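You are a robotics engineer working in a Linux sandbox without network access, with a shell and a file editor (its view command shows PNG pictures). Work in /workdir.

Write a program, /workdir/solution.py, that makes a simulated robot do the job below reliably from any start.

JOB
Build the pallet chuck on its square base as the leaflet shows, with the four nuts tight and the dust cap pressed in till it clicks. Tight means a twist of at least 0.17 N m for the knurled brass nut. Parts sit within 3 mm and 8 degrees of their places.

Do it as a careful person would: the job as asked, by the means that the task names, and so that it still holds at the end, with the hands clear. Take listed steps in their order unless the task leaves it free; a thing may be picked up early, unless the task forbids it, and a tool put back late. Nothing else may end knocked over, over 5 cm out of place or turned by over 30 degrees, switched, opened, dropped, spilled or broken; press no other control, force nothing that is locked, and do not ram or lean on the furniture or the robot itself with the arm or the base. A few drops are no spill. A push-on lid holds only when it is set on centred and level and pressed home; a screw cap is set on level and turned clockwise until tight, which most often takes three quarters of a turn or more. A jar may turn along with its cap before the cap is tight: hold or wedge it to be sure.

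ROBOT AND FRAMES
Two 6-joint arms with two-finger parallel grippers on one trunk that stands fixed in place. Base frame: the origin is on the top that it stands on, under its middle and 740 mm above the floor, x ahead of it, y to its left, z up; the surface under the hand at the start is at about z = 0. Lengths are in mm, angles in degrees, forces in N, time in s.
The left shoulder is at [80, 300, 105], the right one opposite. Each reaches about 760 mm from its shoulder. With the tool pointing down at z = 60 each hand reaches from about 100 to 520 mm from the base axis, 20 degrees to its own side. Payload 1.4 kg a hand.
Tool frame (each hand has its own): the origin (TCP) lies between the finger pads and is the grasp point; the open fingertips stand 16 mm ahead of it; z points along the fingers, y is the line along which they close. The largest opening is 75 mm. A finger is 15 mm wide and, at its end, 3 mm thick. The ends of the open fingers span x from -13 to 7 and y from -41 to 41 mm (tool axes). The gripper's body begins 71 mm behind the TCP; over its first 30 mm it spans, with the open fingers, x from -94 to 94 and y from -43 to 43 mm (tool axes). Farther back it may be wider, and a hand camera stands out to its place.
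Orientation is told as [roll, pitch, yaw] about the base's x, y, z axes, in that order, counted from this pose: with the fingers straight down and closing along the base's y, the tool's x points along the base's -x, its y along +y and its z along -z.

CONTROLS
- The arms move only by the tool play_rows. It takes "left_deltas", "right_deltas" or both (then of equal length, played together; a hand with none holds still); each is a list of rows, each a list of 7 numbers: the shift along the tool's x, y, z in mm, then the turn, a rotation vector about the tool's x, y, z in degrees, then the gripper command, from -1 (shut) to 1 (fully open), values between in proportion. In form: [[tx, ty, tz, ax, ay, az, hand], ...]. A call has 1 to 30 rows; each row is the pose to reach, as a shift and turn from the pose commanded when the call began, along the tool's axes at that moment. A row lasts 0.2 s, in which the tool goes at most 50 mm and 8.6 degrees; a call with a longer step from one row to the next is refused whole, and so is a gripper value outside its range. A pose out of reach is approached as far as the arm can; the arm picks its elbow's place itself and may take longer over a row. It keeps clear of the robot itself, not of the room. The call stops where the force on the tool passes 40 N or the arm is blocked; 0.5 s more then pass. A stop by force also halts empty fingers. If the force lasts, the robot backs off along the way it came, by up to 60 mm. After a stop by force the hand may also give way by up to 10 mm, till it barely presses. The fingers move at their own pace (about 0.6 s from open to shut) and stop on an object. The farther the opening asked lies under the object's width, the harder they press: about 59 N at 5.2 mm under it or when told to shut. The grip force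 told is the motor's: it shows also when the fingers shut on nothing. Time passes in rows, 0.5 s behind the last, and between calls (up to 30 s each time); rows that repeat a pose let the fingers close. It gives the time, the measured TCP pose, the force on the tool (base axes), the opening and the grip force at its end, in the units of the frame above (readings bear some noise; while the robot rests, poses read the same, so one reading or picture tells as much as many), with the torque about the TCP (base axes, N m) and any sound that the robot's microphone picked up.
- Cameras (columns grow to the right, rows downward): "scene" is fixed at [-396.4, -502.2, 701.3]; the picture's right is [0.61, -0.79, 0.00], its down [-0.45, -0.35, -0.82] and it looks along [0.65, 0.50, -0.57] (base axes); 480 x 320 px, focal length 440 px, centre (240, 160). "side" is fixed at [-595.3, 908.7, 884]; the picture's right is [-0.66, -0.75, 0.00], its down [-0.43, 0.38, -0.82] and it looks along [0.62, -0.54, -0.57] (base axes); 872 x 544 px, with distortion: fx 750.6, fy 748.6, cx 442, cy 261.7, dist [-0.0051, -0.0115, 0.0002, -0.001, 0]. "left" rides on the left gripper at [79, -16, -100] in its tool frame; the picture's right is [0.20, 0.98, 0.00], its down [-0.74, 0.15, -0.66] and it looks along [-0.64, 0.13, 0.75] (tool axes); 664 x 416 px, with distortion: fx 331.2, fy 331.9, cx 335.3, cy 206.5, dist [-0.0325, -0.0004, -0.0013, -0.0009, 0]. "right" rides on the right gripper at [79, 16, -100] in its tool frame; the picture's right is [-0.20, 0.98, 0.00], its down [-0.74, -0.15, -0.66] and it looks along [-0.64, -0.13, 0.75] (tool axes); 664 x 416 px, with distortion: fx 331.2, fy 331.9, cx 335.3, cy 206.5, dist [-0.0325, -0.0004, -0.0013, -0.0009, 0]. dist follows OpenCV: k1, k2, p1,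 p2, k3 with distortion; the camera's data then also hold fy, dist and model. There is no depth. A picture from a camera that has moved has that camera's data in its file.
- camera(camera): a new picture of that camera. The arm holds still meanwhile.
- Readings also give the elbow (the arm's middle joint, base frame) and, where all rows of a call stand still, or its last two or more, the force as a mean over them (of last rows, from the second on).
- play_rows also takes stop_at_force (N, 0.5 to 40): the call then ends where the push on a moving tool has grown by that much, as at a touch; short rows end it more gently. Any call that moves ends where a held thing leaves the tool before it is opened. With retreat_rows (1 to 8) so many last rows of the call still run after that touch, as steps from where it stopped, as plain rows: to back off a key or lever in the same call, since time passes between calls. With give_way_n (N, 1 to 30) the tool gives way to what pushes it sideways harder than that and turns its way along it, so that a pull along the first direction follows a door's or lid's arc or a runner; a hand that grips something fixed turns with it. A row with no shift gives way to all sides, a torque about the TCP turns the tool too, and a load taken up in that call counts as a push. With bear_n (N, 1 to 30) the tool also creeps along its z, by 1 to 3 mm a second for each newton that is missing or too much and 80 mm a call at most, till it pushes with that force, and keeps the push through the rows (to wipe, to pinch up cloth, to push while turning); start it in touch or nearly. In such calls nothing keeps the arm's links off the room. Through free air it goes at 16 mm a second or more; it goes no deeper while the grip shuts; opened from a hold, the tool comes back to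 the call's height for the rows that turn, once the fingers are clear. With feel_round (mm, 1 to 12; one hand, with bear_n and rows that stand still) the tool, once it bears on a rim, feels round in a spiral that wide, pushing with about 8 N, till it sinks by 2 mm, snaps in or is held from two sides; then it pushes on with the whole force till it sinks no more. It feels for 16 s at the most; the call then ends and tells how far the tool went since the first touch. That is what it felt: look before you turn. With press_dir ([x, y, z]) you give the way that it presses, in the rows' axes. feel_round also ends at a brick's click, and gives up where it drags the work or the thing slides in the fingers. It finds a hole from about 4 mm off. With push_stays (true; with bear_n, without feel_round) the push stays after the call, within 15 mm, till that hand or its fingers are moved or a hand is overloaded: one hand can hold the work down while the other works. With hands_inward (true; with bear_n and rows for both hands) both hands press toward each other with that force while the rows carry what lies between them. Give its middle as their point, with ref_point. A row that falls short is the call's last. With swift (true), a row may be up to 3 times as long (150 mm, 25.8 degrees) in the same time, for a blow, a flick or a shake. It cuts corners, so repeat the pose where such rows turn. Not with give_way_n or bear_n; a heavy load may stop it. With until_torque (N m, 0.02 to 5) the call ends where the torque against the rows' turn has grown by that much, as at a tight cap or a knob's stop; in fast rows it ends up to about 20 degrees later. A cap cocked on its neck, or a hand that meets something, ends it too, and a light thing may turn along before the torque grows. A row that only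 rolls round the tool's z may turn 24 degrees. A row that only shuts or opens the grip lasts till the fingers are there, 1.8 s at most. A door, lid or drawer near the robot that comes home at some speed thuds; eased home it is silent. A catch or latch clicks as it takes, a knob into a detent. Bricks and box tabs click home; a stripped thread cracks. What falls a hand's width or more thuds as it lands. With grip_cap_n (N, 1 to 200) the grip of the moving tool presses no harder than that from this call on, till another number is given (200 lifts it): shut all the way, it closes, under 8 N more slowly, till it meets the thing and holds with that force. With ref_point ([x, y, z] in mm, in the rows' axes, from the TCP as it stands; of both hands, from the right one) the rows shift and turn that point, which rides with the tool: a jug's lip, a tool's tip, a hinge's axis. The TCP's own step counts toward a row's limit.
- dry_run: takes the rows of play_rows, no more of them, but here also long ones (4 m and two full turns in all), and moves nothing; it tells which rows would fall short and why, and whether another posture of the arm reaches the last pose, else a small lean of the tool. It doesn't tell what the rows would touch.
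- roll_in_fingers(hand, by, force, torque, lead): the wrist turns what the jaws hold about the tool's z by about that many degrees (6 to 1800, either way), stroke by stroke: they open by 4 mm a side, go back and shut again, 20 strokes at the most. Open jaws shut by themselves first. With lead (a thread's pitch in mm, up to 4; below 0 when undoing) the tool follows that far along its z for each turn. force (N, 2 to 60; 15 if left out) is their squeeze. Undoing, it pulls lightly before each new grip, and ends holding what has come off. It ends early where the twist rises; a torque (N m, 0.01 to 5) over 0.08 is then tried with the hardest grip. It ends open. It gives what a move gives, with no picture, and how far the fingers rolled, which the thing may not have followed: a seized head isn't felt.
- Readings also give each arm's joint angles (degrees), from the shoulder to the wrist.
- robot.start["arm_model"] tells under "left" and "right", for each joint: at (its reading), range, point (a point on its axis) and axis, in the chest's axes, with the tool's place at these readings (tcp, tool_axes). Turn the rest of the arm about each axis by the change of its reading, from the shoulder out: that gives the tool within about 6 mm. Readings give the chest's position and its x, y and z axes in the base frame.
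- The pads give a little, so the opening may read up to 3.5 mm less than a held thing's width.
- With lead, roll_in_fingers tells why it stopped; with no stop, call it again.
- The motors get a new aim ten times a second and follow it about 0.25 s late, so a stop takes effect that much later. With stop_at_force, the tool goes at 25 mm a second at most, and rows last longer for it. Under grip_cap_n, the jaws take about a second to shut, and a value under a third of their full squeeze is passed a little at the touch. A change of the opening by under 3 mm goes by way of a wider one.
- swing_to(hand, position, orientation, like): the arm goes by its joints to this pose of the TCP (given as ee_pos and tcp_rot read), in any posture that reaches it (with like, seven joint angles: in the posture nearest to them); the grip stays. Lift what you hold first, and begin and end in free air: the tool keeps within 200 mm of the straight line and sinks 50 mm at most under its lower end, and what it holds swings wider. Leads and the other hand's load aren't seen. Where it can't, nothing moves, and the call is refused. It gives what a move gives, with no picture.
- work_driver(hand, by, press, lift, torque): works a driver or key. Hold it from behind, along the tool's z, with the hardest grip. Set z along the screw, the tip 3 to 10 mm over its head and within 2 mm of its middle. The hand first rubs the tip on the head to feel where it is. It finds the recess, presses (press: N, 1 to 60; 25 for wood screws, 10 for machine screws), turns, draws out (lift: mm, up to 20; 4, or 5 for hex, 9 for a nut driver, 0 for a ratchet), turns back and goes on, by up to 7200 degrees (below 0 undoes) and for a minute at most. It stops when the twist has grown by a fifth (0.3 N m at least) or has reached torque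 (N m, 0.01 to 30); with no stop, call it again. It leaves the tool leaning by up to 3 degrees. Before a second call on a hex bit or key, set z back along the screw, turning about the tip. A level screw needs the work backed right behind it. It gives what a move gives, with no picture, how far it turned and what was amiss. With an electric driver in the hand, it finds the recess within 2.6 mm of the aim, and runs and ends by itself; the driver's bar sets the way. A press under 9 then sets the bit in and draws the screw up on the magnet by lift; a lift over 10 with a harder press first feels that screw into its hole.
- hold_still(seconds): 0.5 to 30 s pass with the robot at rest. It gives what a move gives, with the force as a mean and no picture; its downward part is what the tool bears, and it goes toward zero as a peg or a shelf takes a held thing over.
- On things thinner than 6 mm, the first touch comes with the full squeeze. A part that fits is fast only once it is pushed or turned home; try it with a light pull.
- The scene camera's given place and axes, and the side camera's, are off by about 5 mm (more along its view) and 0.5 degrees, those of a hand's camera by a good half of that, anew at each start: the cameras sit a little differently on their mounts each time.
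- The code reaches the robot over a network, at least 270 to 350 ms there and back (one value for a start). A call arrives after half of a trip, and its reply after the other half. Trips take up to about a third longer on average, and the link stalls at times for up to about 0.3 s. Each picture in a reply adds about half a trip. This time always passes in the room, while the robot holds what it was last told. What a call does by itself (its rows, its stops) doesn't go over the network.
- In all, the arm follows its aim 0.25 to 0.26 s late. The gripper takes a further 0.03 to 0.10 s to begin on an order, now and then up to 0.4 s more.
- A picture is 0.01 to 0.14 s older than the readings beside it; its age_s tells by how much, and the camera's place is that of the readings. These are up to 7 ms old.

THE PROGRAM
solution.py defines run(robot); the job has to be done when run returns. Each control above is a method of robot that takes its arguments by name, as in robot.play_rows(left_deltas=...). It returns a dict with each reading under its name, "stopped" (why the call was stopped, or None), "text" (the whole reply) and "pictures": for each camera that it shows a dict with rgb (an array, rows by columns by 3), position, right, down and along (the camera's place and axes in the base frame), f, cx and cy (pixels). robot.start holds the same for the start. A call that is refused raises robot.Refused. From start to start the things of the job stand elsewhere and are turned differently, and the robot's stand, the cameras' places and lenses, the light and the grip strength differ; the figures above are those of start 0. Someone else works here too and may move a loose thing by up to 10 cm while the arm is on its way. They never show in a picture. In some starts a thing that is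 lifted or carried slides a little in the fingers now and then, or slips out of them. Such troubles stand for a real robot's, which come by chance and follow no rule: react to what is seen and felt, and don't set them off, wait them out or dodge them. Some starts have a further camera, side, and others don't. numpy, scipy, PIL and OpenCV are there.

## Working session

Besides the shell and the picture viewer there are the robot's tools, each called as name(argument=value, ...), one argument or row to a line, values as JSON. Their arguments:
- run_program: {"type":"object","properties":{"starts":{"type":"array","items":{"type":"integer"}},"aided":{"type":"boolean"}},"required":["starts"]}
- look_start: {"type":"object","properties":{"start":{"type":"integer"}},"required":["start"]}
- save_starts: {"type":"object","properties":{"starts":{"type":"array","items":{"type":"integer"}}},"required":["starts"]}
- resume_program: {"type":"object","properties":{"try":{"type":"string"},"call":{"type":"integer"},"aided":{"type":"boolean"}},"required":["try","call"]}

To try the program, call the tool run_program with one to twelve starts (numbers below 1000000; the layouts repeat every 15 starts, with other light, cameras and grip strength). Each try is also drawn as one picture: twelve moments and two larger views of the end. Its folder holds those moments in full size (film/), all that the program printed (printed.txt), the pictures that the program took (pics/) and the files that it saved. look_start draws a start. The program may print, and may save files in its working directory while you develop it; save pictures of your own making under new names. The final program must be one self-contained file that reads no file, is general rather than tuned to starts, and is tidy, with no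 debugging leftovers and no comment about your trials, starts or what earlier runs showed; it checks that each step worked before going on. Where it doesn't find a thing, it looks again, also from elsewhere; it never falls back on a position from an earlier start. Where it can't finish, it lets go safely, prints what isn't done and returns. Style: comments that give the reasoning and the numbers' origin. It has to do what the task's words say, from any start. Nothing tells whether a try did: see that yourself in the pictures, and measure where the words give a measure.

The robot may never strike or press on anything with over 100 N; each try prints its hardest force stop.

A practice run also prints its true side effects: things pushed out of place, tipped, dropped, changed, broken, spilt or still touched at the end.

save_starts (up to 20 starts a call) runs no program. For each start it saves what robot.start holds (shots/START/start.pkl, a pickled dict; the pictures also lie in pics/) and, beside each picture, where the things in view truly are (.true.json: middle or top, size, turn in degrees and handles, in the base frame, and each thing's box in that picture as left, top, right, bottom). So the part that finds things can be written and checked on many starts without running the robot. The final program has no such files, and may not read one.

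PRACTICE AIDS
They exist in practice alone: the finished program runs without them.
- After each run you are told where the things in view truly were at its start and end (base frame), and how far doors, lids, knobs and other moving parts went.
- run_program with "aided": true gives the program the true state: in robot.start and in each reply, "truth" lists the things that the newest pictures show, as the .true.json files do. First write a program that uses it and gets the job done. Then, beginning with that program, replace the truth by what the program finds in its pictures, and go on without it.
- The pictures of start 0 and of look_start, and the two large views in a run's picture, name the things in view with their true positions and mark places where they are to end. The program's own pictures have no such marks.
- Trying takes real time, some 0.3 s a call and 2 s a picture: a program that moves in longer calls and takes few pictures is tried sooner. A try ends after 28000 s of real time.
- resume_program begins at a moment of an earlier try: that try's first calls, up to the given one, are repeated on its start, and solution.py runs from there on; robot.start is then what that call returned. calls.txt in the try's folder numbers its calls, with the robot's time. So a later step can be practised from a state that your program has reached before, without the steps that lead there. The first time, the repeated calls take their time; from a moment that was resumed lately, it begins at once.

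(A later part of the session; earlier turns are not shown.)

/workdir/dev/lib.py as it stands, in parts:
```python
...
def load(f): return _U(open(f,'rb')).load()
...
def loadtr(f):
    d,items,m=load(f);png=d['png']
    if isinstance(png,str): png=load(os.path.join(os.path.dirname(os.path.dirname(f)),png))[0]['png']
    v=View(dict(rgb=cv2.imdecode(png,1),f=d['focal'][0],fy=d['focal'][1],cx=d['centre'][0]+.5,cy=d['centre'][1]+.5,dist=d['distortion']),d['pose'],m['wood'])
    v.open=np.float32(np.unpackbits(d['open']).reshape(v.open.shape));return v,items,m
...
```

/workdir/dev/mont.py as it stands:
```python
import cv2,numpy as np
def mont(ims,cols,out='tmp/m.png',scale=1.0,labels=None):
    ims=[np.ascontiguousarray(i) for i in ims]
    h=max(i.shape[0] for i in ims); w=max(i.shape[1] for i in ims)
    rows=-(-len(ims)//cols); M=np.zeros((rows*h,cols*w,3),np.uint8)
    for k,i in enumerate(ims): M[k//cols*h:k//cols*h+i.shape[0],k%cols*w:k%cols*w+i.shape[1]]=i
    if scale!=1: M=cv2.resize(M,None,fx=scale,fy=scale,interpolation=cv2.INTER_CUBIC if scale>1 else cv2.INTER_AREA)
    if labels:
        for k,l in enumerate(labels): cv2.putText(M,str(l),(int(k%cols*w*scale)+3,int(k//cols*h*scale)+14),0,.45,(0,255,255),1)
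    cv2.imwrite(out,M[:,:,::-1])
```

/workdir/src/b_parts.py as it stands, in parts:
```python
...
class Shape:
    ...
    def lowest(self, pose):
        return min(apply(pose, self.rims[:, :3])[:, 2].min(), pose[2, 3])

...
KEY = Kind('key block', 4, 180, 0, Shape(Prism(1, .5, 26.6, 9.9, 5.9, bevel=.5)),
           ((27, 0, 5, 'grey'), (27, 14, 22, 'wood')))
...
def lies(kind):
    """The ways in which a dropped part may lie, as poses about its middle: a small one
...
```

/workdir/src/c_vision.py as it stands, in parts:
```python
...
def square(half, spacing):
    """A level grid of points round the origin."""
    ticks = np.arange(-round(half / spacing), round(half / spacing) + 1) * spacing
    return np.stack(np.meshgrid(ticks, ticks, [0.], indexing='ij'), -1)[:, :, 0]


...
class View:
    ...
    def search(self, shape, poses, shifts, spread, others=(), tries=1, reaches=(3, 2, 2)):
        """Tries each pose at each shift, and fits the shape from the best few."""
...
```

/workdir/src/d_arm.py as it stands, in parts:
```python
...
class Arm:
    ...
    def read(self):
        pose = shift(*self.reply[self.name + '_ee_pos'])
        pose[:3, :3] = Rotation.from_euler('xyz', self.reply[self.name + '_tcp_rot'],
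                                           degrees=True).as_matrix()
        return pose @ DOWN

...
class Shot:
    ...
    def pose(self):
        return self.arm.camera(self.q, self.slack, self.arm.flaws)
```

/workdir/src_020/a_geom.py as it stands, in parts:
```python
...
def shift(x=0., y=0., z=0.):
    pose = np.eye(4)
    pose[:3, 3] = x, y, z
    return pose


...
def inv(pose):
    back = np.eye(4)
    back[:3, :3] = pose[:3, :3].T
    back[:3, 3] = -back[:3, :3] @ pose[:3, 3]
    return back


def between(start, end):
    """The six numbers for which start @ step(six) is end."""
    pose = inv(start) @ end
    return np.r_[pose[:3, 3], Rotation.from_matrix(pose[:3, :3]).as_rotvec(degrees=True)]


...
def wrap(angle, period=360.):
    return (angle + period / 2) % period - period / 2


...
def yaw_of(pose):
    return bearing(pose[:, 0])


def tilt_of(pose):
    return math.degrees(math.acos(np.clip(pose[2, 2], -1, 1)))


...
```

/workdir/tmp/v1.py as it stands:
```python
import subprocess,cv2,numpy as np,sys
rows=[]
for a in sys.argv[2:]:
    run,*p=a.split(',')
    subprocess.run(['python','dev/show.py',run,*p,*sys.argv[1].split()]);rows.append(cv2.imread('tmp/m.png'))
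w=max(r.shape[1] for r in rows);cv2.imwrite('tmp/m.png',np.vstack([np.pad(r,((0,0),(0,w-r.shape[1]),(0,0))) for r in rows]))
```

```bash
cd /workdir && awk '$1>=340 && $1<=470' runs/023_start75/log.txt | grep -a -v -E ' (hunt|CHECKPOINT)' | sed -n '/PLAN cover/,/done/p' | cut -c1-100
```

```text
350 PLAN cover 5.25 5.25 True right [422.2 -78.5] 16.00 58
353 pick 0.80 0.85 [-0.6 -0.8 0.1 -0. -0. -0.1]
355 pick 0.81 0.84 [ 0.9 1. -0.2 -0. 0.1 0.1]
362 grip [ 0.7 0.5 0.8 0. 0.2 -0.1] lag[-0.1 -0.2 -1.1] F[-1. -0. -1.] w57.1
364 held 0.80 0.75 0.80 [ 0. -0.3 -0.3 -0.1 -0.7 0.1]
366 held 0.79 0.76 0.79 [ 0. -0. -0. -0. 0. -0.]
366 base 0.66 0.37 [-0.4 -2.6 -0.3 -0. -0.2 0.1]
368 held 0.80 0.75 0.80 [-0. 0. 0. 0. 0. 0.]
368 base 0.69 0.08 [-0.7 1. 1.2 0.1 0.2 -0.3]
370 held 0.80 0.75 0.80 [-0. 0. 0. -0. -0. -0.]
370 base 0.66 0.09 [-0.7 1.5 0.6 0.1 0.2 -0.3]
373 above 82.65 [-0.2 -0.2] lag[ -4.2 -2.9 -15.2] F[ 2. 3. -2.] w57.1
374 down 82.68 [-0.1 -0.3] lag[ -4.1 -3.5 -11.2] F[ 1. 3. -1.] w57.1
375 rub 82.24 [ 5.1 -1.4] lag[ -2.2 -1.5 -13.8] F[-2. -1. -5.] w57.1
376 down 81.68 [ 2.7 -0.9] lag[ -1.2 -0.8 -10.7] F[-2. -4. -5.] w57.1
377 down 81.78 [ 2.8 -0.9] lag[-1.4 -1.8 -9.3] F[ 1. 2. -1.] w57.1
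378 rub 74.34 [ 0.5 -0.2] lag[ -5.1 -4.3 -20.6] F[ 1. 2. -3.] w57.1
379 down 70.32 [ 0.2 -0.4] lag[ -5.1 -4.4 -19.6] F[ 1. 3. -4.] w57.1
380 down 69.58 [0.1 0.4] lag[ -5.7 -4.4 -16.4] F[ 2. 3. -2.] w57.1
381 down 69.17 [-0. 0.5] lag[ -5.9 -4.8 -12.8] F[-3. -2. -5.] w57.1
383 held 0.80 0.75 0.80 [ 0.1 -0. -0. 0.2 1. -0.2]
383 base 0.63 0.09 [-0.6 1.2 1. 0. 0.2 -0.1]
390 above 83.01 [ 0. -1.1] lag[ 0.2 -4.1 -14.3] F[6. 9. 1.] w57.1
391 down 82.63 [ 1.3 -1.1] lag[ -0.9 -4.1 -11.3] F[-1. -3. -3.] w57.1
392 rub 82.48 [ 5.2 -1.6] lag[ -1.1 -2.4 -14.1] F[ 3. 3. -3.] w57.1
393 down 82.88 [ 2.3 -1.7] lag[ -0.9 -2.2 -10.3] F[ 1. 2. -2.] w57.1
394 rub 81.50 [ 4.8 -1.7] lag[ -2.4 -2. -14.6] F[ 0. 1. -2.] w56.8
395 down 82.35 [ 1.4 -0.6] lag[ -2.3 -2.1 -10. ] F[ 4. 4. -1.] w56.8
397 held 0.80 0.76 0.80 [ 0.1 -0. -0.1 0.1 0.9 -0.4]
397 base 0.61 0.09 [-0.4 1.4 0.7 0. 0.2 -0. ]
404 above 82.84 [ 2.3 -0. ] lag[ -2.7 -4.2 -16.7] F[ 2. 3. -2.] w56.8
405 down 83.71 [ 0.6 -0.3] lag[ -2.5 -4.2 -11.9] F[ 2. 3. -2.] w56.8
406 rub 83.36 [ 4.1 -2. ] lag[ -1.4 -3.8 -13.4] F[ 2. 3. -2.] w56.8
407 down 83.40 [ 2.2 -1.5] lag[ -0.7 -3.4 -10.1] F[ 2. 2. -1.] w56.8
408 rub 82.46 [ 3.4 -2.1] lag[ -2.7 -3.6 -14.8] F[-1. 0. -4.] w56.8
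409 down 82.41 [ 1.3 -0.8] lag[ -1.3 -3.7 -10.8] F[-5. -6. -6.] w56.8
411 held 0.80 0.77 0.80 [-0. -0. 0.1 -0.1 0.5 -0.3]
411 base 0.66 0.08 [-0.5 1.3 0.5 -0. 0.2 0. ]
416 above 82.78 [-3.4 0.2] lag[ -4.1 -5.7 -17. ] F[-1. -1. -5.] w56.8
417 down 82.28 [0. 0.2] lag[ -4.5 -5.7 -13.6] F[-1. -2. -4.] w56.8
418 down 82.19 [0.3 0.3] lag[-4.6 -5.7 -9.7] F[ 0. 2. -1.] w56.8
419 rub 83.18 [ 3.5 -1.2] lag[ -2.6 -4.2 -13.2] F[ 1. 3. -2.] w56.8
420 down 83.32 [ 2.9 -0.8] lag[-1.4 -2.9 -9.7] F[ 2. 3. -0.] w56.8
421 rub 82.34 [ 3.6 -1. ] lag[ -2.9 -3.5 -14.8] F[-1. -0. -5.] w56.8
422 down 83.66 [ 3.2 -1.1] lag[-0.9 -1.7 -9.5] F[2. 3. 0.] w56.8
423 TROUBLE the cover does not go in [ 54.2 44.9 -46.2 -16.7 1.8 2.2]
427 held 0.79 0.77 0.79 [ 0.1 -0. -0. 0. 0.2 -0.1]
428 down 10.65 lag[ -8.8 -4.3 -14.3] F[ 0. 1. -4.] w56.8
429 down 7.75 lag[ -8.3 -3.9 -11.2] F[-1. -1. -4.] w56.8
430 down 3.37 lag[ -7.4 -3.3 -12.1] F[ 0. 0. -4.] w56.8
431 down 1.61 lag[ -7.1 -3.5 -10.3] F[ 1. 1. -2.] w56.8
432 down 1.29 lag[-6.7 -3.8 -7.1] F[-1. -0. -1.] w56.8
435 PLAN cover 5.94 5.94 True left [424.1 -79.5] 24.00 58
438 pick 0.83 0.85 [ 1.6 -0.3 1.2 -0.1 -0.1 0.4]
440 pick 0.83 0.84 [-0.2 0.8 -1.1 0.1 0. -0.1]
445 grip [-0.4 -0.1 0.9 0.2 -0.3 0.2] lag[ 0.6 -2. 0.1] F[-2. 3. 0.] w57.0
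447 held 0.84 0.83 0.84 [-0.1 0.4 -0.2 -0.2 -0.2 -0.4]
449 held 0.79 0.83 0.79 [ 0.1 0. -0. 0. -0. 0. ]
449 base 0.78 0.26 [-0.2 2.4 0.3 -0. 0.3 -0.1]
451 held 0.78 0.83 0.15 [ 0.1 -0.1 4.3 0.2 -1.4 -3.2]
451 base 0.75 0.05 [ 1.2 -0.2 -0.4 0. -0. -0.2]
455 held 0.78 0.83 0.78 [ 0. -0. -0. -0. 0. -0.]
455 base 0.56 0.04 [ 1. 0.6 -0.7 0.1 -0. 0.8]
457 above 83.16 [-0.3 -0.2] lag[ -6.5 4.8 -13.8] F[ 1. -1. -4.] w56.6
458 down 80.25 [-0.5 0.2] lag[ -7.1 5.2 -12.7] F[ 1. -1. -4.] w56.6
459 down 77.25 [-0. -0.2] lag[ -7.4 5. -11.7] F[-1. 1. -5.] w56.6
460 down 74.25 [ 0.1 -0.1] lag[ -7.4 5.1 -10.7] F[-1. 1. -4.] w56.6
461 down 71.25 [-0.3 -0. ] lag[-7.8 5.4 -9.9] F[-0. 1. -3.] w56.6
462 down 68.76 [-0. 0.3] lag[-7.9 5.7 -9.3] F[-1. 0. -2.] w56.6
463 down 68.56 [-0. 0.3] lag[-8.1 5.6 -7. ] F[ 1. -0. -1.] w56.6
464 rub 67.91 [-0.2 0.5] lag[ -8.4 5.2 -13. ] F[-1. 1. -6.] w56.6
465 down 64.17 [-0.5 0.7] lag[ -8.6 5.8 -12.7] F[-0. 1. -5.] w56.6
466 down 61.09 [-0.2 0.9] lag[ -8.6 6.2 -11.8] F[ 0. -1. -4.] w56.6
467 down 60.22 [0.1 0.4] lag[ -8. 7. -10.3] F[ 1. -1. -2.] w56.6
```

```bash
cd /workdir && cat > tmp/cv.py <<'E'
import glob,sys,re
for f in [f for r in sys.argv[2:] for f in sorted(glob.glob(f'runs/{r}*/log.txt'))]:
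    on=False;o=[]
    for l in open(f,errors='ignore'):
        w=l.split()
        if len(w)<3: continue
        if w[1] in('PLAN','STROKE','RIGHT'):
            on=w[2]==sys.argv[1] and 'True' in w
            if on: o.append(f'\n   {w[0]}:{[x for x in w if x in ("left","right")][0][0]}{float(w[-2]):.0f}')
        if not on: continue
        if w[1]=='above': o.append('|')
        if w[1] in('down','rub'): o.append(('r' if w[1]=='rub' else '')+f'{float(w[2]):.0f}')
        if w[1]=='TROUBLE': o.append('T');on=False
    print(f.split('start')[1].split('/')[0],*o)
E
python tmp/cv.py cover 023 020; export OMP_NUM_THREADS=1 OPENBLAS_NUM_THREADS=1; python tmp/v1.py "s=1.1 n=2" 023_start75,0366*base,0370*base 023_start75,0449*base,0455*base
```

```text
75 
   350:r16 | 83 r82 82 82 r74 70 70 69 | 83 r82 83 r82 82 | 84 r83 83 r82 82 | 82 82 r83 83 r82 84 T 
   435:l24 | 80 77 74 71 69 69 r68 64 61 60
76 
   334:r16 | 81 81 r81 81 r82 81 81 | 82 81 81 r81 81 r81 80 80 | 81 81 r82 81 r76 74 71 71 68 68 | 85 r82 82 r79 76 75 72 70 69 68 68 T 
   423:r16 | 81 81 r82 81 r82 81 80 79 | 82 82 r82 82 82 r82 82 | 84 81 81 r82 82 r82 81 81 | 86 82 81 82 r82 82 r82 82 T 
   513:r16 | 83 r83 82 r82 82 | 76 74 69 64 62 61
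77 
   350:r16 | 82 81 78 72 69 68 68 r63 61 61
78 
   338:r0 | 83 r79 77 76 72 70 70 70 r65 63 62
79 
   411:r16 | 80 76 70 66 63 61
80 
   357:l8 | 82 82 r82 79 75 72 69 69 69 r69 65 62 60
81 
   319:l8 | 81 81 r79 76 73 69 68 68 r66 62 61
82 
   339:r0 | 84 r84 84 r84 84 84 | 84 r84 83 r84 83 83 | 84 84 r84 84 r84 83 | 84 84 r84 84 r83 80 78 77 T 
   426:r0 | 83 82 82 r82 82 r80 79 78 76 76 | 82 r82 82 r82 82 | 82 82 r82 82 82 r82 81 81 | 82 82 r82 82 r82 82 82 T 
   501:r8 | 82 82 r83 82 r83 82 82 82 | 83 81 80 78 75 69 63 62 61
83 
   423:r16 | 82 81 r82 81 81 r81 81 81 | 82 76 71 68 64 60
87 
   304:l8 | 80 77 72 70 66 62 60
88 
   323:r8 | 78 72 69 68 r69 68 68 r64 61 61
89 
   346:r8 | 82 82 r78 74 71 68 64 63 60
45 
   328:r16 | 77 72 69 65 64 60
46 
   444:r16 | 82 77 76 71 68 64 60
47 
   329:r16 | 81 82 r81 82 r82 81 | 81 78 74 70 69 69 r68 67 67 65 65 r64 61
48 
   310:r0 T 
   320:r0 | 82 78 75 72 67 64 61 61
49 
   360:r16 | 83 r83 83 r83 83 | 81 76 76 r72 70 69 66 63 61 62
50 
   296:l8 | 82 81 r81 78 74 69 69 r68 65 62 60
51 
   341:l8 | 79 76 71 69 68 r66 64 61
53 
   375:r16 | 81 r81 75 76 r70 68 68 | 81 81 r81 76 73 73 r69 67 63 60
54 
   376:r0 | 84 r84 84 r83 83 | 81 79 76 74 71 68 65 64 64 r64 64 r64 64 64 | 83 83 r83 83 r83 83 | 84 r84 83 r83 83 T 
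   451:r0 | 81 76 70 68 64 61 61
56 
   409:r0 | 79 75 70 69 69 r64 63 61 61
57 
   333:l8 | 81 81 r82 82 r82 81 81 | 82 79 75 71 68 65 61 60
59 
   399:r8 | 82 82 81 r83 81 81 r82 82 81 | 86 83 82 82 r83 82 82 r82 81 81 | 82 82 r82 82 r82 79 76 73 69 68 | 82 82 r83 82 82 r82 82 T 
   493:r8 | 79 77 71 69 69 r69 64 61 61
2
2
```

View /workdir/tmp/m.png

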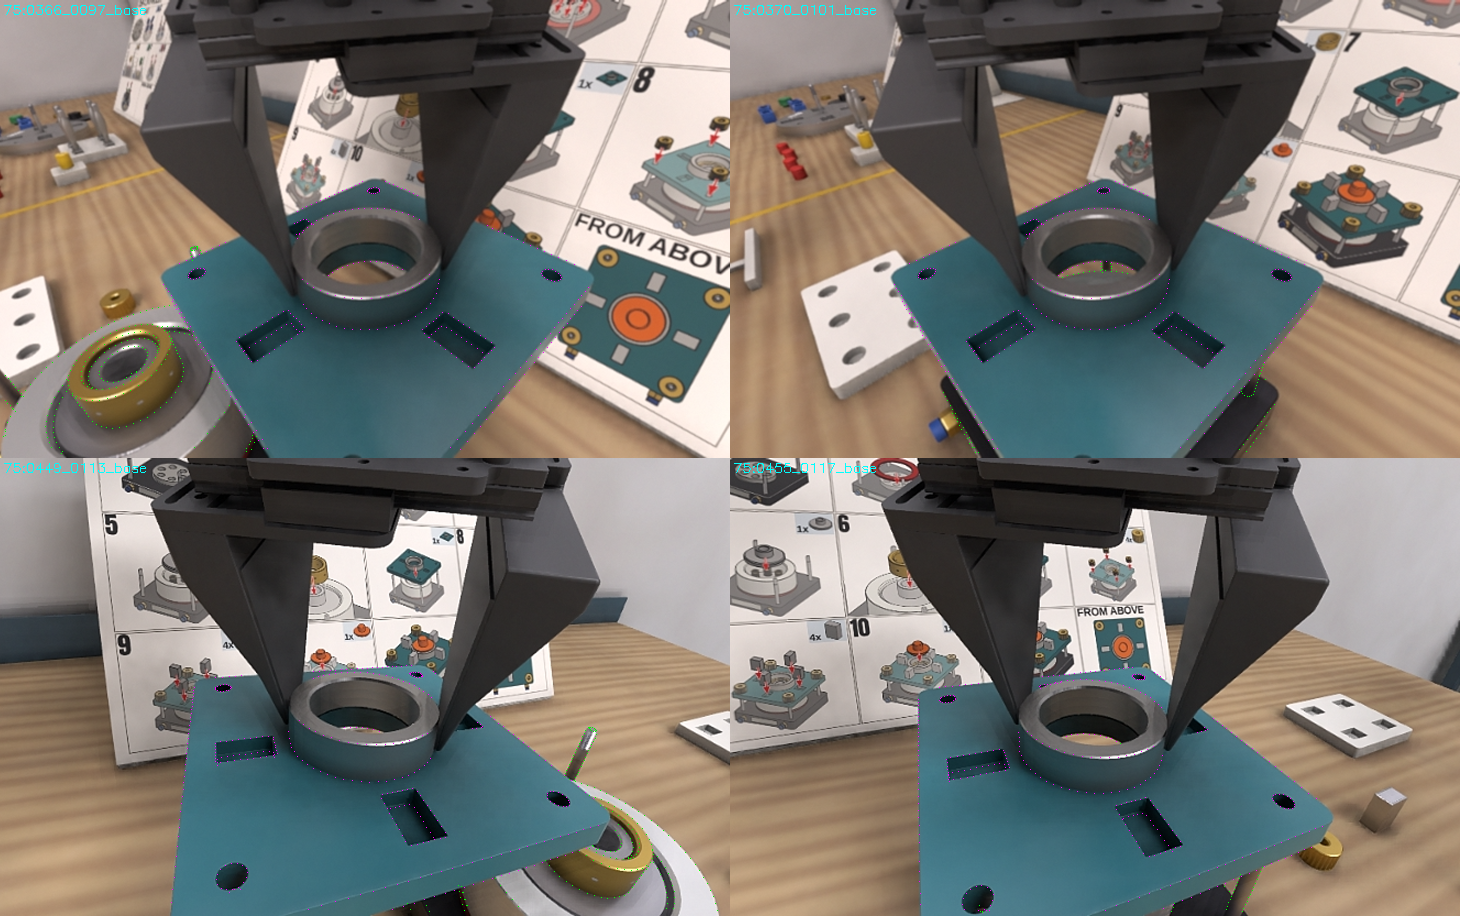

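```bash
cd /workdir && export OMP_NUM_THREADS=1 OPENBLAS_NUM_THREADS=1 && cat > tmp/cv2.py <<'E'
exec(open('dev/lib.py').read())
np.set_printoptions(precision=1)
for d in sorted(glob.glob('runs/02[03]_*')):
    L=[l.split() for l in open(d+'/log.txt',errors='ignore')];L=[w for w in L if len(w)>2]
    i=max(i for i,w in enumerate(L) if w[1]=='PLAN' and w[2]=='cover');j=next(j for j in range(i,len(L)) if L[j][1]=='done')
    B=[int(w[0]) for w in L[i:j] if w[1]=='base']
    g=lambda c:load(glob.glob(f'{d}/tr/{c:04d}_*_base.pkl')[0])
    side=g(B[0])[1][0][1];fin=g(B[-1])[1][0][1];hid=g(B[2])[1]
    o=inv(side)@hid[1][1]
    seq=' '.join('|' if w[1]=='above' else ('r' if w[1]=='rub' else '')+f'{float(w[2]):.0f}' for w in L[i:j] if w[1] in('above','down','rub') and float(w[2])>76)
    fine=[l for l in L[i:j] if l[1]=='down'][-2];off=re.findall(r'\[(.*?)\]',' '.join(fine))[0]
    print(d[-2:],[w[3] for w in L[i:j] if w[1]=='base'][:3],'final',between(side,fin),'hid',between(side,hid[0][1])[[0,1,5]],f'held yaw {wrap(yaw_of(o),90):.1f} tilt {tilt_of(o):.1f} off[{off}]',seq[:50])
E
python tmp/cv2.py
```

```text
Traceback (most recent call last):
  File "/workdir/tmp/cv2.py", line 1, in <module>
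    exec(open('dev/lib.py').read())
    ~~~~^^^^^^^^^^^^^^^^^^^^^^^^^^^
  File "<string>", line 3, in <module>
  File "/workdir/dev/mont.py", line 1, in <module>
    import cv2,numpy as np
  File "/workdir/tmp/cv2.py", line 1, in <module>
    exec(open('dev/lib.py').read())
    ~~~~^^^^^^^^^^^^^^^^^^^^^^^^^^^
  File "<string>", line 3, in <module>
ImportError: cannot import name 'mont' from partially initialized module 'mont' (most likely due to a circular import) (/workdir/dev/mont.py)
```

```bash
cd /workdir && export OMP_NUM_THREADS=1 OPENBLAS_NUM_THREADS=1 && mv tmp/cv2.py tmp/cov2.py && rm -rf tmp/__pycache__ && python tmp/cov2.py
```

```text
45 ['0.32', '0.08', '0.08'] final [-0.   0.6 -0.9 -0.1  0.1  0.2] hid [-0.1  1.4  0.3] held yaw 0.1 tilt 0.7 off[-0.1 -0.2] | 77
46 ['0.28', '0.04', '0.05'] final [ 0.   1.1 -0.9  0.1  0.1  0.2] hid [-0.2  1.9  0.3] held yaw 0.1 tilt 0.1 off[-0.3 0. ] | 82 77
47 ['0.30', '0.05', '0.06'] final [ 0.8  1.3 -1.1  0.1 -0.   0.1] hid [0.2 0.3 0. ] held yaw -0.0 tilt 0.2 off[ 1.6 -0. ] | 81 82 r81 82 r82 81 | 81 78
48 ['0.37', '0.13', '0.13'] final [ 0.1 -0.5 -0.2  0.1  0.3 -0.2] hid [-0.7 -1.1 -0.2] held yaw -0.0 tilt 0.1 off[ 0.3 -0.4] | 82 78
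49 ['0.28', '0.04', '0.05'] final [-1.4  1.6  0.6  0.1 -0.1  0.1] hid [-1.4  0.9  0.5] held yaw -0.2 tilt 0.3 off[-0.2 -0.1] | 83 r83 83 r83 83 | 81 76 76
50 ['0.29', '0.09', '0.10'] final [-0.2  0.5 -0.2  0.1  0.2  0.2] hid [ 0.8 -1.8 -0.2] held yaw 0.1 tilt 0.2 off[-0.4 0.4] | 82 81 r81 78
51 ['0.30', '0.09', '0.10'] final [ 0.1  0.7 -0.   0.1  0.1  0. ] hid [-0.1 -3.9 -0.4] held yaw -0.1 tilt 0.1 off[-0.5 0.9] | 79
53 ['0.27', '0.04', '0.05'] final [ 1.   1.9 -1.5  0.1  0.   0.1] hid [ 1.8  2.  -0.1] held yaw -0.2 tilt 0.1 off[0.9 1. ] | 81 r81 76 | 81 81 r81
54 ['0.37', '0.11', '0.13'] final [0.7 0.2 0.7 0.  0.  0.2] hid [ 1.6 -0.7 -0.1] held yaw 0.1 tilt 0.1 off[ 0.4 -0.3] | 81
56 ['0.37', '0.11', '0.12'] final [ 0.1  0.5  0.3 -0.  -0.3 -0.2] hid [ 1.7 -0.6  0.4] held yaw 0.1 tilt 0.1 off[-0.4 -0.1] | 79
57 ['0.39', '0.10', '0.11'] final [ 0.5 -0.2 -0.1 -0.2  0.1 -0. ] hid [-3.8  1.1  0.1] held yaw -0.0 tilt 0.0 off[0.9 0.4] | 81 81 r82 82 r82 81 81 | 82 79
59 ['0.36', '0.08', '0.08'] final [-0.6  0.6  0.3  0.1  0.3 -0.2] hid [-1.5  0.5 -0. ] held yaw -0.1 tilt 0.3 off[ 0. -0.1] | 79 77
75 ['0.26', '0.05', '0.04'] final [ 1.1  0.5 -0.6  0.1 -0.1  0.1] hid [1.  0.6 0.8] held yaw -0.2 tilt 0.2 off[-0.2 0.9] | 80 77
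76 ['0.34', '0.03', '0.03'] final [ 0.8  2.5 -0.3 -0.   0.1  0.1] hid [0.2 0.8 0.4] held yaw -0.0 tilt 0.2 off[-0.1 0.4] | 83 r83 82 r82 82 |
77 ['0.33', '0.08', '0.07'] final [ 0.1 -0.1 -0.9 -0.2  0.1  0.1] hid [0.9 0.5 0.5] held yaw 0.1 tilt 0.2 off[0.6 0.1] | 82 81 78
78 ['0.39', '0.11', '0.13'] final [-1.   0.3  1.9  0.  -0.2  0.3] hid [-0.  -0.7 -0.4] held yaw -0.0 tilt 0.5 off[-0.6 -1.1] | 83 r79 77
79 ['0.28', '0.04', '0.05'] final [-0.1  1.  -0.1  0.5  0.1  0.2] hid [0.9 1.5 0.3] held yaw -0.2 tilt 0.2 off[-0. 0.1] | 80 76
80 ['0.31', '0.07', '0.08'] final [-0.2  1.1  0.3  0.3  0.1  0.2] hid [-1.1  1.8  0.3] held yaw -0.1 tilt 0.2 off[-0.5 1. ] | 82 82 r82 79
81 ['0.33', '0.08', '0.08'] final [ 0.2  0.9 -0.   0.  -0.   0.2] hid [-0.4  1.3  0.3] held yaw -0.0 tilt 0.2 off[-0.8 0.5] | 81 81 r79 76
82 ['0.33', '0.08', '0.08'] final [-0.3  0.2 -0.1 -0.2 -0.2 -0.2] hid [ 2.7 -1.3  1.7] held yaw -0.2 tilt 0.2 off[1.1 0.1] | 82 82 r83 82 r83 82 82 82 | 83 81 80 78
83 ['0.28', '0.05', '0.05'] final [-1.1  1.9 -1.1 -0.   0.1 -0.1] hid [0.5 2.  0.1] held yaw -0.1 tilt 0.2 off[0.4 0.3] | 82 81 r82 81 81 r81 81 81 | 82 76
87 ['0.38', '0.09', '0.08'] final [ 0.1  0.4 -0.3  0.3 -0.   0.1] hid [0.5 0.4 0.2] held yaw -0.2 tilt 0.5 off[-0.5 0.2] | 80 77
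88 ['0.34', '0.09', '0.09'] final [ 0.4  0.9 -0.7  0.   0.1  0.7] hid [-0.6 -0.2  0.2] held yaw 0.0 tilt 0.2 off[0.2 0.6] | 78
89 ['0.29', '0.07', '0.07'] final [-0.4  0.9  0.1  0.1  0.3 -0.2] hid [-0.1 -2.1 -1.1] held yaw -0.2 tilt 0.1 off[-0.1 -0.4] | 82 82 r78
```

```bash
cd /workdir && export OMP_NUM_THREADS=1 OPENBLAS_NUM_THREADS=1; for k in seal spring barrel piston ball nut key dust; do echo "== $k: total $(python tmp/cv.py $k 023 | grep -c '|') with rub $(python tmp/cv.py $k 023 | grep -c ' r[0-9]')"; python tmp/cv.py $k 023 | awk '/^[0-9]/{s=$1} / r[0-9].* r[0-9]/{print s,$0}' | cut -c1-190; done; awk '$1>=1151 && $1<=1185' runs/023_start82/log.txt | cut -c1-100
```

```text
== seal: total 12 with rub 1
== spring: total 73 with rub 22
75    84:l0 | 32 32 r32 32 r32 32 | 33 29 24 22 22 
75    208:l0 | 30 29 29 r29 29 r27 23 21 
77    168:l0 | 31 31 r31 31 r29 27 22 
78    80:r0 | 31 31 r31 31 r31 31 | 33 29 24 22 
78    165:r0 | 33 32 31 r31 31 r26 23 22 22 
79    202:l0 | 34 r32 32 32 r30 26 22 22 
79    258:l8 | 33 32 32 r36 36 r40 38 37 35 33 33 | 33 32 r35 33 32 32 r35 33 33 32 | 32 29 28 27 26 23 22
80    131:l0 | 31 31 r31 31 r28 25 21 
80    191:l0 | 34 33 r35 34 34 r34 34 | 31 26 24 24 24 
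80    232:l12 | 31 31 r31 30 r24 22
81    208:l16 | 32 32 r32 32 r28 23 23
83    194:l0 | 32 32 r34 32 32 r34 32 32 | 33 33 r35 33 33 r35 33 33 | 33 32 r34 32 32 r34 33 32 | 33 32 32 r34 33 32 r34 32 32 T 
83    282:l0 | 34 r32 32 r31 31 | 32 31 r32 31 r31 27 22 
88    74:l0 | 32 32 r32 32 r29 26 22 22 
89    110:r0 | 32 32 r32 32 r27 24 22 
89    196:r8 | 33 32 31 31 r31 31 r31 25 22 21 
== barrel: total 12 with rub 0
== piston: total 12 with rub 2
88    261:l0 | 60 60 r56 52 50 50 r50 49
== ball: total 12 with rub 2
== nut: total 49 with rub 3
79    522:r16 | 83 r81 81 r81 79 76
81    431:r33 | 84 r84 84 r83 84 | 85 r85 85 85 r86 86 | 82 82 r82 82 r82 82 | 85 r84 84 r84 85 T 
== key: total 49 with rub 19
76    1103:r16 | 72 70 70 r71 70 70 r70 70 | 71 71 r71 69 68 68 68 r71 70 68 67 65
79    924:r8 | 71 71 r71 71 r72 71 71 | 68 66 66 
79    1017:r16 | 70 70 r71 71 r72 71 71 | 69 65 65
80    764:r16 | 71 71 r71 71 r71 70 | 71 71 71 r71 71 r71 70 68 68 66 65 
81    766:r8 | 72 70 70 r70 70 r71 71 | 70 66 65 
82    1075:r0 | 71 71 r71 70 71 r71 70 70 | 72 72 r71 70 70 r71 70 70 | 71 71 r71 71 r72 71 70 | 68 66 66
87    806:r16 | 73 70 70 r71 70 70 r70 66 64 
87    839:r16 | 71 r72 71 r71 71 | 71 r66 66 r66 66
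88    922:r38 | 71 71 71 r71 71 r66 66 65
89    1010:r24 | 72 71 r71 71 r71 71 | 70 66 66 r66 66 r66 66 
89    1080:r24 | 72 r69 69 r69 69 | 71 r71 71 r68 68 | 71 71 r69 69 r69 68 | 72 r71 71 r69 69 T 
89    1156:r16 | 73 r72 72 r71 69 67 66
== dust: total 13 with rub 2
82    1149:r0 | 92 r95 96 r102 103 | 91 r97 97 r102 103 | 92 r95 96 r102 103 | 92 r95 94 r101 101 T 
1151 pick 0.69 0.97 [ 1.3 -0.4 0.1 -0.1 -0. -0. ]
1154 pick 0.72 0.91 [-1.2 -0.4 0.3 -0.1 -0. -0. ]
1158 grip [ 0.6 -0.1 1.7 -0. 0.1 -0.5] lag[-0.1 -3.9 0.6] F[1. 1. 0.] w20.7
1160 held 0.79 0.64 0.79 [ 0.7 -0.1 -0. 0.6 -0.1 0.2]
1162 held 0.80 0.63 0.80 [ 0.2 -0.1 0. -0.4 -0.5 0.1]
1162 base 0.66 0.64 [-0.4 -0.6 -0.1 -0.2 -0.2 -0.2]
1167 held 0.77 0.64 0.77 [ 0. -0. 0. -0.3 -0.4 0. ]
1167 base 0.66 0.62 [0.2 1. 0.2 0.1 0. 0.2]
1174 above 91.44 [-0.1 -1.9] lag[-0.2 -3.2 -0.4] F[ 0. -0. 0.] w20.7
1175 down 91.64 [-0.1 -1.7] lag[-0.2 -3.1 -0.1] F[-1. -0. -1.] w20.7
1176 rub 94.78 [-1.5 -1.4] lag[-1.8 -0.7 -2.1] F[-2. -0. 0.] w20.7
1177 down 95.72 [ 0.3 -1.3] lag[-0.9 -1.8 0.9] F[-0. 0. -0.] w20.7
1178 rub 102.01 [-0.5 -1.3] lag[-0.7 -1.3 1.9] F[-1. -0. 0.] w20.7
1179 down 102.52 [-0.2 -1.3] lag[-0.4 -1.5 0.6] F[-1. -0. -1.] w20.7
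1181 held 0.79 0.64 0.79 [ 0. -0. 0. -0.1 0.1 0. ]
1181 base 0.64 0.63 [-0.2 -0.7 -0.2 0.1 0.1 -0.2]
```

```bash
cd /workdir && export OMP_NUM_THREADS=1 OPENBLAS_NUM_THREADS=1; cat > tmp/rb.py <<'E'
import glob,sys,re,numpy as np,collections
D=collections.defaultdict(list);S=collections.defaultdict(list)
for f in [f for r in sys.argv[1:] for f in sorted(glob.glob(f'runs/{r}*/log.txt'))]:
    L=[l for l in open(f,errors='ignore') if len(l.split())>2 and l.split()[1] in('PLAN','above','down','rub','done')]
    lag=lambda l:np.array(re.findall(r'lag\[(.*?)\]',l)[0].split(),float);h=lambda l:float(l.split()[2])
    off=lambda l:np.array(re.findall(r'\[(.*?)\]',l)[0].split(),float)
    for i,l in enumerate(L):
        w=l.split()
        if w[1]=='PLAN': kind=w[2];na=0;nr=0
        if w[1]=='above': a=l;n=0;na+=1
        if w[1]=='done': S[kind].append((*off(L[i-1]),na,nr))
        if w[1]=='rub':
            n+=1;nr+=1
            if h(a)-h(L[i-1])<5 and i+1<len(L) and L[i+1].split()[1]=='down': D[kind,n].append((h(L[i-1])-(h(l)-lag(l)[2])-lag(a)[2],h(L[i-1])-h(L[i+1])>2))
for k in sorted(D):
    v=np.array(D[k])
    if len(v)>8: print(k,len(v),' '.join(f'{a}..{b}: {int(v[m,1].sum())}/{m.sum()}' for a,b in((-20,0),(0,1.5),(1.5,3),(3,4.5),(4.5,6),(6,20)) for m in[(v[:,0]>=a)&(v[:,0]<b)]))
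for k in S:
    v=np.array(S[k]);print(k,len(v),'seated offset',v[:,:2].mean(0).round(2),v[:,:2].std(0).round(2),'attempts',v[:,2].mean().round(2),'rubs',v[:,3].mean().round(2),'hard ones',v[v[:,3]>0,:2].mean(0).round(2) if (v[:,3]>0).any() else '')
E
python tmp/rb.py 017 020 023
```

```text
('ball', 1) 9 -20..0: 0/1 0..1.5: 2/3 1.5..3: 3/3 3..4.5: 1/1 4.5..6: 1/1 6..20: 0/0
('cover', 1) 50 -20..0: 4/18 0..1.5: 2/8 1.5..3: 4/12 3..4.5: 1/7 4.5..6: 2/4 6..20: 0/1
('cover', 2) 39 -20..0: 2/15 0..1.5: 1/7 1.5..3: 1/5 3..4.5: 3/8 4.5..6: 1/4 6..20: 0/0
('key', 1) 64 -20..0: 3/20 0..1.5: 1/12 1.5..3: 5/11 3..4.5: 4/8 4.5..6: 3/8 6..20: 1/5
('key', 2) 45 -20..0: 0/13 0..1.5: 1/11 1.5..3: 0/2 3..4.5: 3/7 4.5..6: 1/6 6..20: 1/6
('spring', 1) 72 -20..0: 0/10 0..1.5: 4/5 1.5..3: 1/8 3..4.5: 6/12 4.5..6: 10/26 6..20: 2/11
('spring', 2) 52 -20..0: 0/10 0..1.5: 1/4 1.5..3: 1/3 3..4.5: 3/9 4.5..6: 8/13 6..20: 5/13
seal 34 seated offset [0.42 0.03] [0.42 0.47] attempts 1.0 rubs 0.03 hard ones [0.  0.3]
spring 204 seated offset [ 0.27 -0.02] [0.42 0.32] attempts 1.11 rubs 0.52 hard ones [0.42 0.04]
barrel 34 seated offset [ 0.14 -0.01] [0.43 0.49] attempts 1.0 rubs 0.0 hard ones 
piston 34 seated offset [-0.02 -0.12] [0.77 0.36] attempts 1.12 rubs 0.65 hard ones [ 0.06 -0.19]
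ball 34 seated offset [ 0.38 -0.15] [0.51 0.32] attempts 1.03 rubs 0.32 hard ones [ 0.44 -0.13]
cover 33 seated offset [0.12 0.14] [0.45 0.43] attempts 1.21 rubs 1.3 hard ones [0.11 0.2 ]
nut 129 seated offset [0.22 0.03] [0.55 0.4 ] attempts 1.0 rubs 0.05 hard ones [0.2  0.06]Traceback (most recent call last):
  File "/workdir/tmp/rb.py", line 19, in <module>
    v=np.array(S[k]);print(k,len(v),'seated offset',v[:,:2].mean(0).round(2),v[:,:2].std(0).round(2),'attempts',v[:,2].mean().round(2),'rubs',v[:,3].mean().round(2),'hard ones',v[v[:,3]>0,:2].mean(0).round(2) if (v[:,3]>0).any() else '')
ValueError: setting an array element with a sequence. The requested array has an inhomogeneous shape after 1 dimensions. The detected shape was (114,) + inhomogeneous part.
```

```bash
cd /workdir && export OMP_NUM_THREADS=1 OPENBLAS_NUM_THREADS=1; cat > tmp/rv.py <<'E'
exec(open('dev/lib.py').read())
cv2.setNumThreads(1)
C=[]
for d in sorted(glob.glob('runs/02[03]_*')):
    kind=None
    for l in open(d+'/log.txt',errors='ignore'):
        w=l.split()
        if len(w)<3: continue
        if w[1] in('PLAN','RIGHT'): kind=w[2]
        if kind=='key' and w[1] in('pick','done') and float(w[2])<(.43 if w[1]=='pick' else .52): C.append((d,int(w[0]),w[1],float(w[2])))
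def one(c):
    d,n,tag,s=c;v,items,m=loadtr(glob.glob(f'{d}/tr/{n:04d}_*_{tag}.pkl')[0]);pose=items[0][1]
    ground=pose[2,3]+6*(tag=='done')
    P=[shift(*pose[:2,3],ground-KEY.shape.lowest(lie))@lie for lie in lies(KEY) if tilt_of(lie)>45]
    t0=time.time();f=v.search(KEY.shape,P,square(20,1),(2,2,2,3,3,3),tries=3)
    return f'{d[-2:]}:{n} {tag} {s:.2f} {f.score:.2f} {f.shown:.2f} t{time.time()-t0:.1f}'
if __name__=='__main__':
    from multiprocessing import Pool
    r=Pool(2).map(one,C);r.sort(key=lambda x:float(x.split()[2])-float(x.split()[3]));print(len(r),*r[:14],sep='\n')
E
time python tmp/rv.py
```

```text
34
89:1063 pick 0.37 0.75 0.81 t0.2
77:857 pick 0.27 0.56 1.00 t0.4
77:879 done 0.37 0.65 0.79 t0.1
77:854 pick 0.33 0.57 1.00 t0.2
89:1065 pick 0.31 0.54 0.88 t0.2
59:1378 done 0.46 0.57 0.91 t0.4
80:823 pick 0.32 0.39 0.84 t0.4
47:1268 pick 0.30 0.35 1.00 t0.1
89:1160 pick 0.32 0.37 1.00 t0.3
45:750 pick 0.40 0.43 1.00 t0.5
47:1266 pick 0.31 0.33 1.00 t0.2
87:843 pick 0.35 0.37 1.00 t0.2
77:767 pick 0.37 0.38 1.00 t0.1
57:1049 pick 0.38 0.38 1.00 t0.3
real	0m6.010s
user	0m5.461s
sys	0m0.436s
```

```bash
cd /workdir && export OMP_NUM_THREADS=1 OPENBLAS_NUM_THREADS=1; awk '$1>=1058 && $1<=1190' runs/023_start89/log.txt | grep -a -E ' (PLAN|pick|held|grip|done|TROUBLE)' | cut -c1-110; python tmp/v1.py "s=3 c=260 n=6" 023_start89,1063*pick,1065*pick,10[67]*held,108*pick 023_start89,10[89]*held,11[56]*pick,118*done
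```

```text
1061 done 0.72 0.86 [ 0.4 0.1 1.3 -2.6 0.4 0.1]
1061 PLAN key block 38.73 45.89 False right [ 132.4 -347.2] 40.00 20
1063 pick 0.37 0.66 [ 5.1 -3.8 0. 0. -0. -10.2]
1065 pick 0.31 1.00 [-1.8 0.9 -0.1 0. 0. 10.5]
1068 grip [-1. 0.6 1. 0. 0. -0. ] lag[ 0.2 -0.2 -4.6] F[-1. 0. 0.] w18.9
1070 held 0.81 0.38 0.73 [-0.9 -0.1 -0.1 -0. -3.6 -0. ]
1072 held 0.78 0.38 0.78 [-0.1 -0. 0. -0. 0. -0. ]
1080 PLAN key block 5.35 5.35 True right [239.9 -60.8] 24.00 12
1082 pick 0.52 1.00 [ 1.8 4.1 0.2 0. -0. 2.4]
1084 pick 0.50 1.00 [-0.2 -0.8 -0. 0. -0.1 -0.4]
1087 grip [-0.2 -0.3 0.8 0.1 0. 0.2] lag[-1.6 0.6 -3. ] F[0. 1. 1.] w11.4
1089 held 0.68 0.43 0.67 [-0.3 -0.1 -0. 0.1 0.1 -0. ]
1091 held 0.64 0.47 0.52 [ 1.2 -0. -0.4 0. -5.5 0. ]
1094 held 0.75 0.50 0.58 [ 0.7 0. -2.2 -0. -6.9 0. ]
1106 held 0.67 0.43 0.67 [-0. -0. -0. -0. -0.2 -0. ]
1118 held 0.68 0.41 0.68 [-0.1 -0.1 -0. -0. -0.2 -0. ]
1132 held 0.69 0.47 0.69 [-0. -0. -0. -0. -0.2 -0. ]
1145 TROUBLE the key block does not go in [ 34.6 36.3 -27.5 -14. -6.4 -27.3]
1149 held 0.59 0.50 0.50 [ 1.1 -0.1 1.9 0.1 8.5 -0.1]
1156 PLAN key block 7.25 7.25 True right [ 306.6 -237. ] 16.00 20
1158 pick 0.39 1.00 [-1.6 0.3 0.1 -0. 0. -2.4]
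1160 pick 0.32 1.00 [-0.2 0.4 0.1 -0. -0. -0. ]
1165 grip [-0.2 0. -0.5 0.2 -0.1 0.1] lag[-1.5 -0.4 -5.2] F[2. 0. 0.] w19.0
1167 held 0.64 0.43 0.62 [-0.2 -0.1 -0.1 0.1 0.4 -0. ]
1169 held 0.66 0.45 0.50 [ 1.8 -0. -1.1 0.1 -3.5 -0. ]
1173 held 0.79 0.45 0.79 [-0. -0. -0. 0.1 -0.2 -0. ]
1187 done 0.69 0.85 [-0.4 0. 0.9 -1.5 -0.7 -0.4]
1187 PLAN dust cap 5.06 5.06 True right [ 81.6 -151.5] 12.00 22
1189 pick 0.77 0.93 [ 0.5 0. -0.6 0.2 -0.1 0. ]
6
6
```

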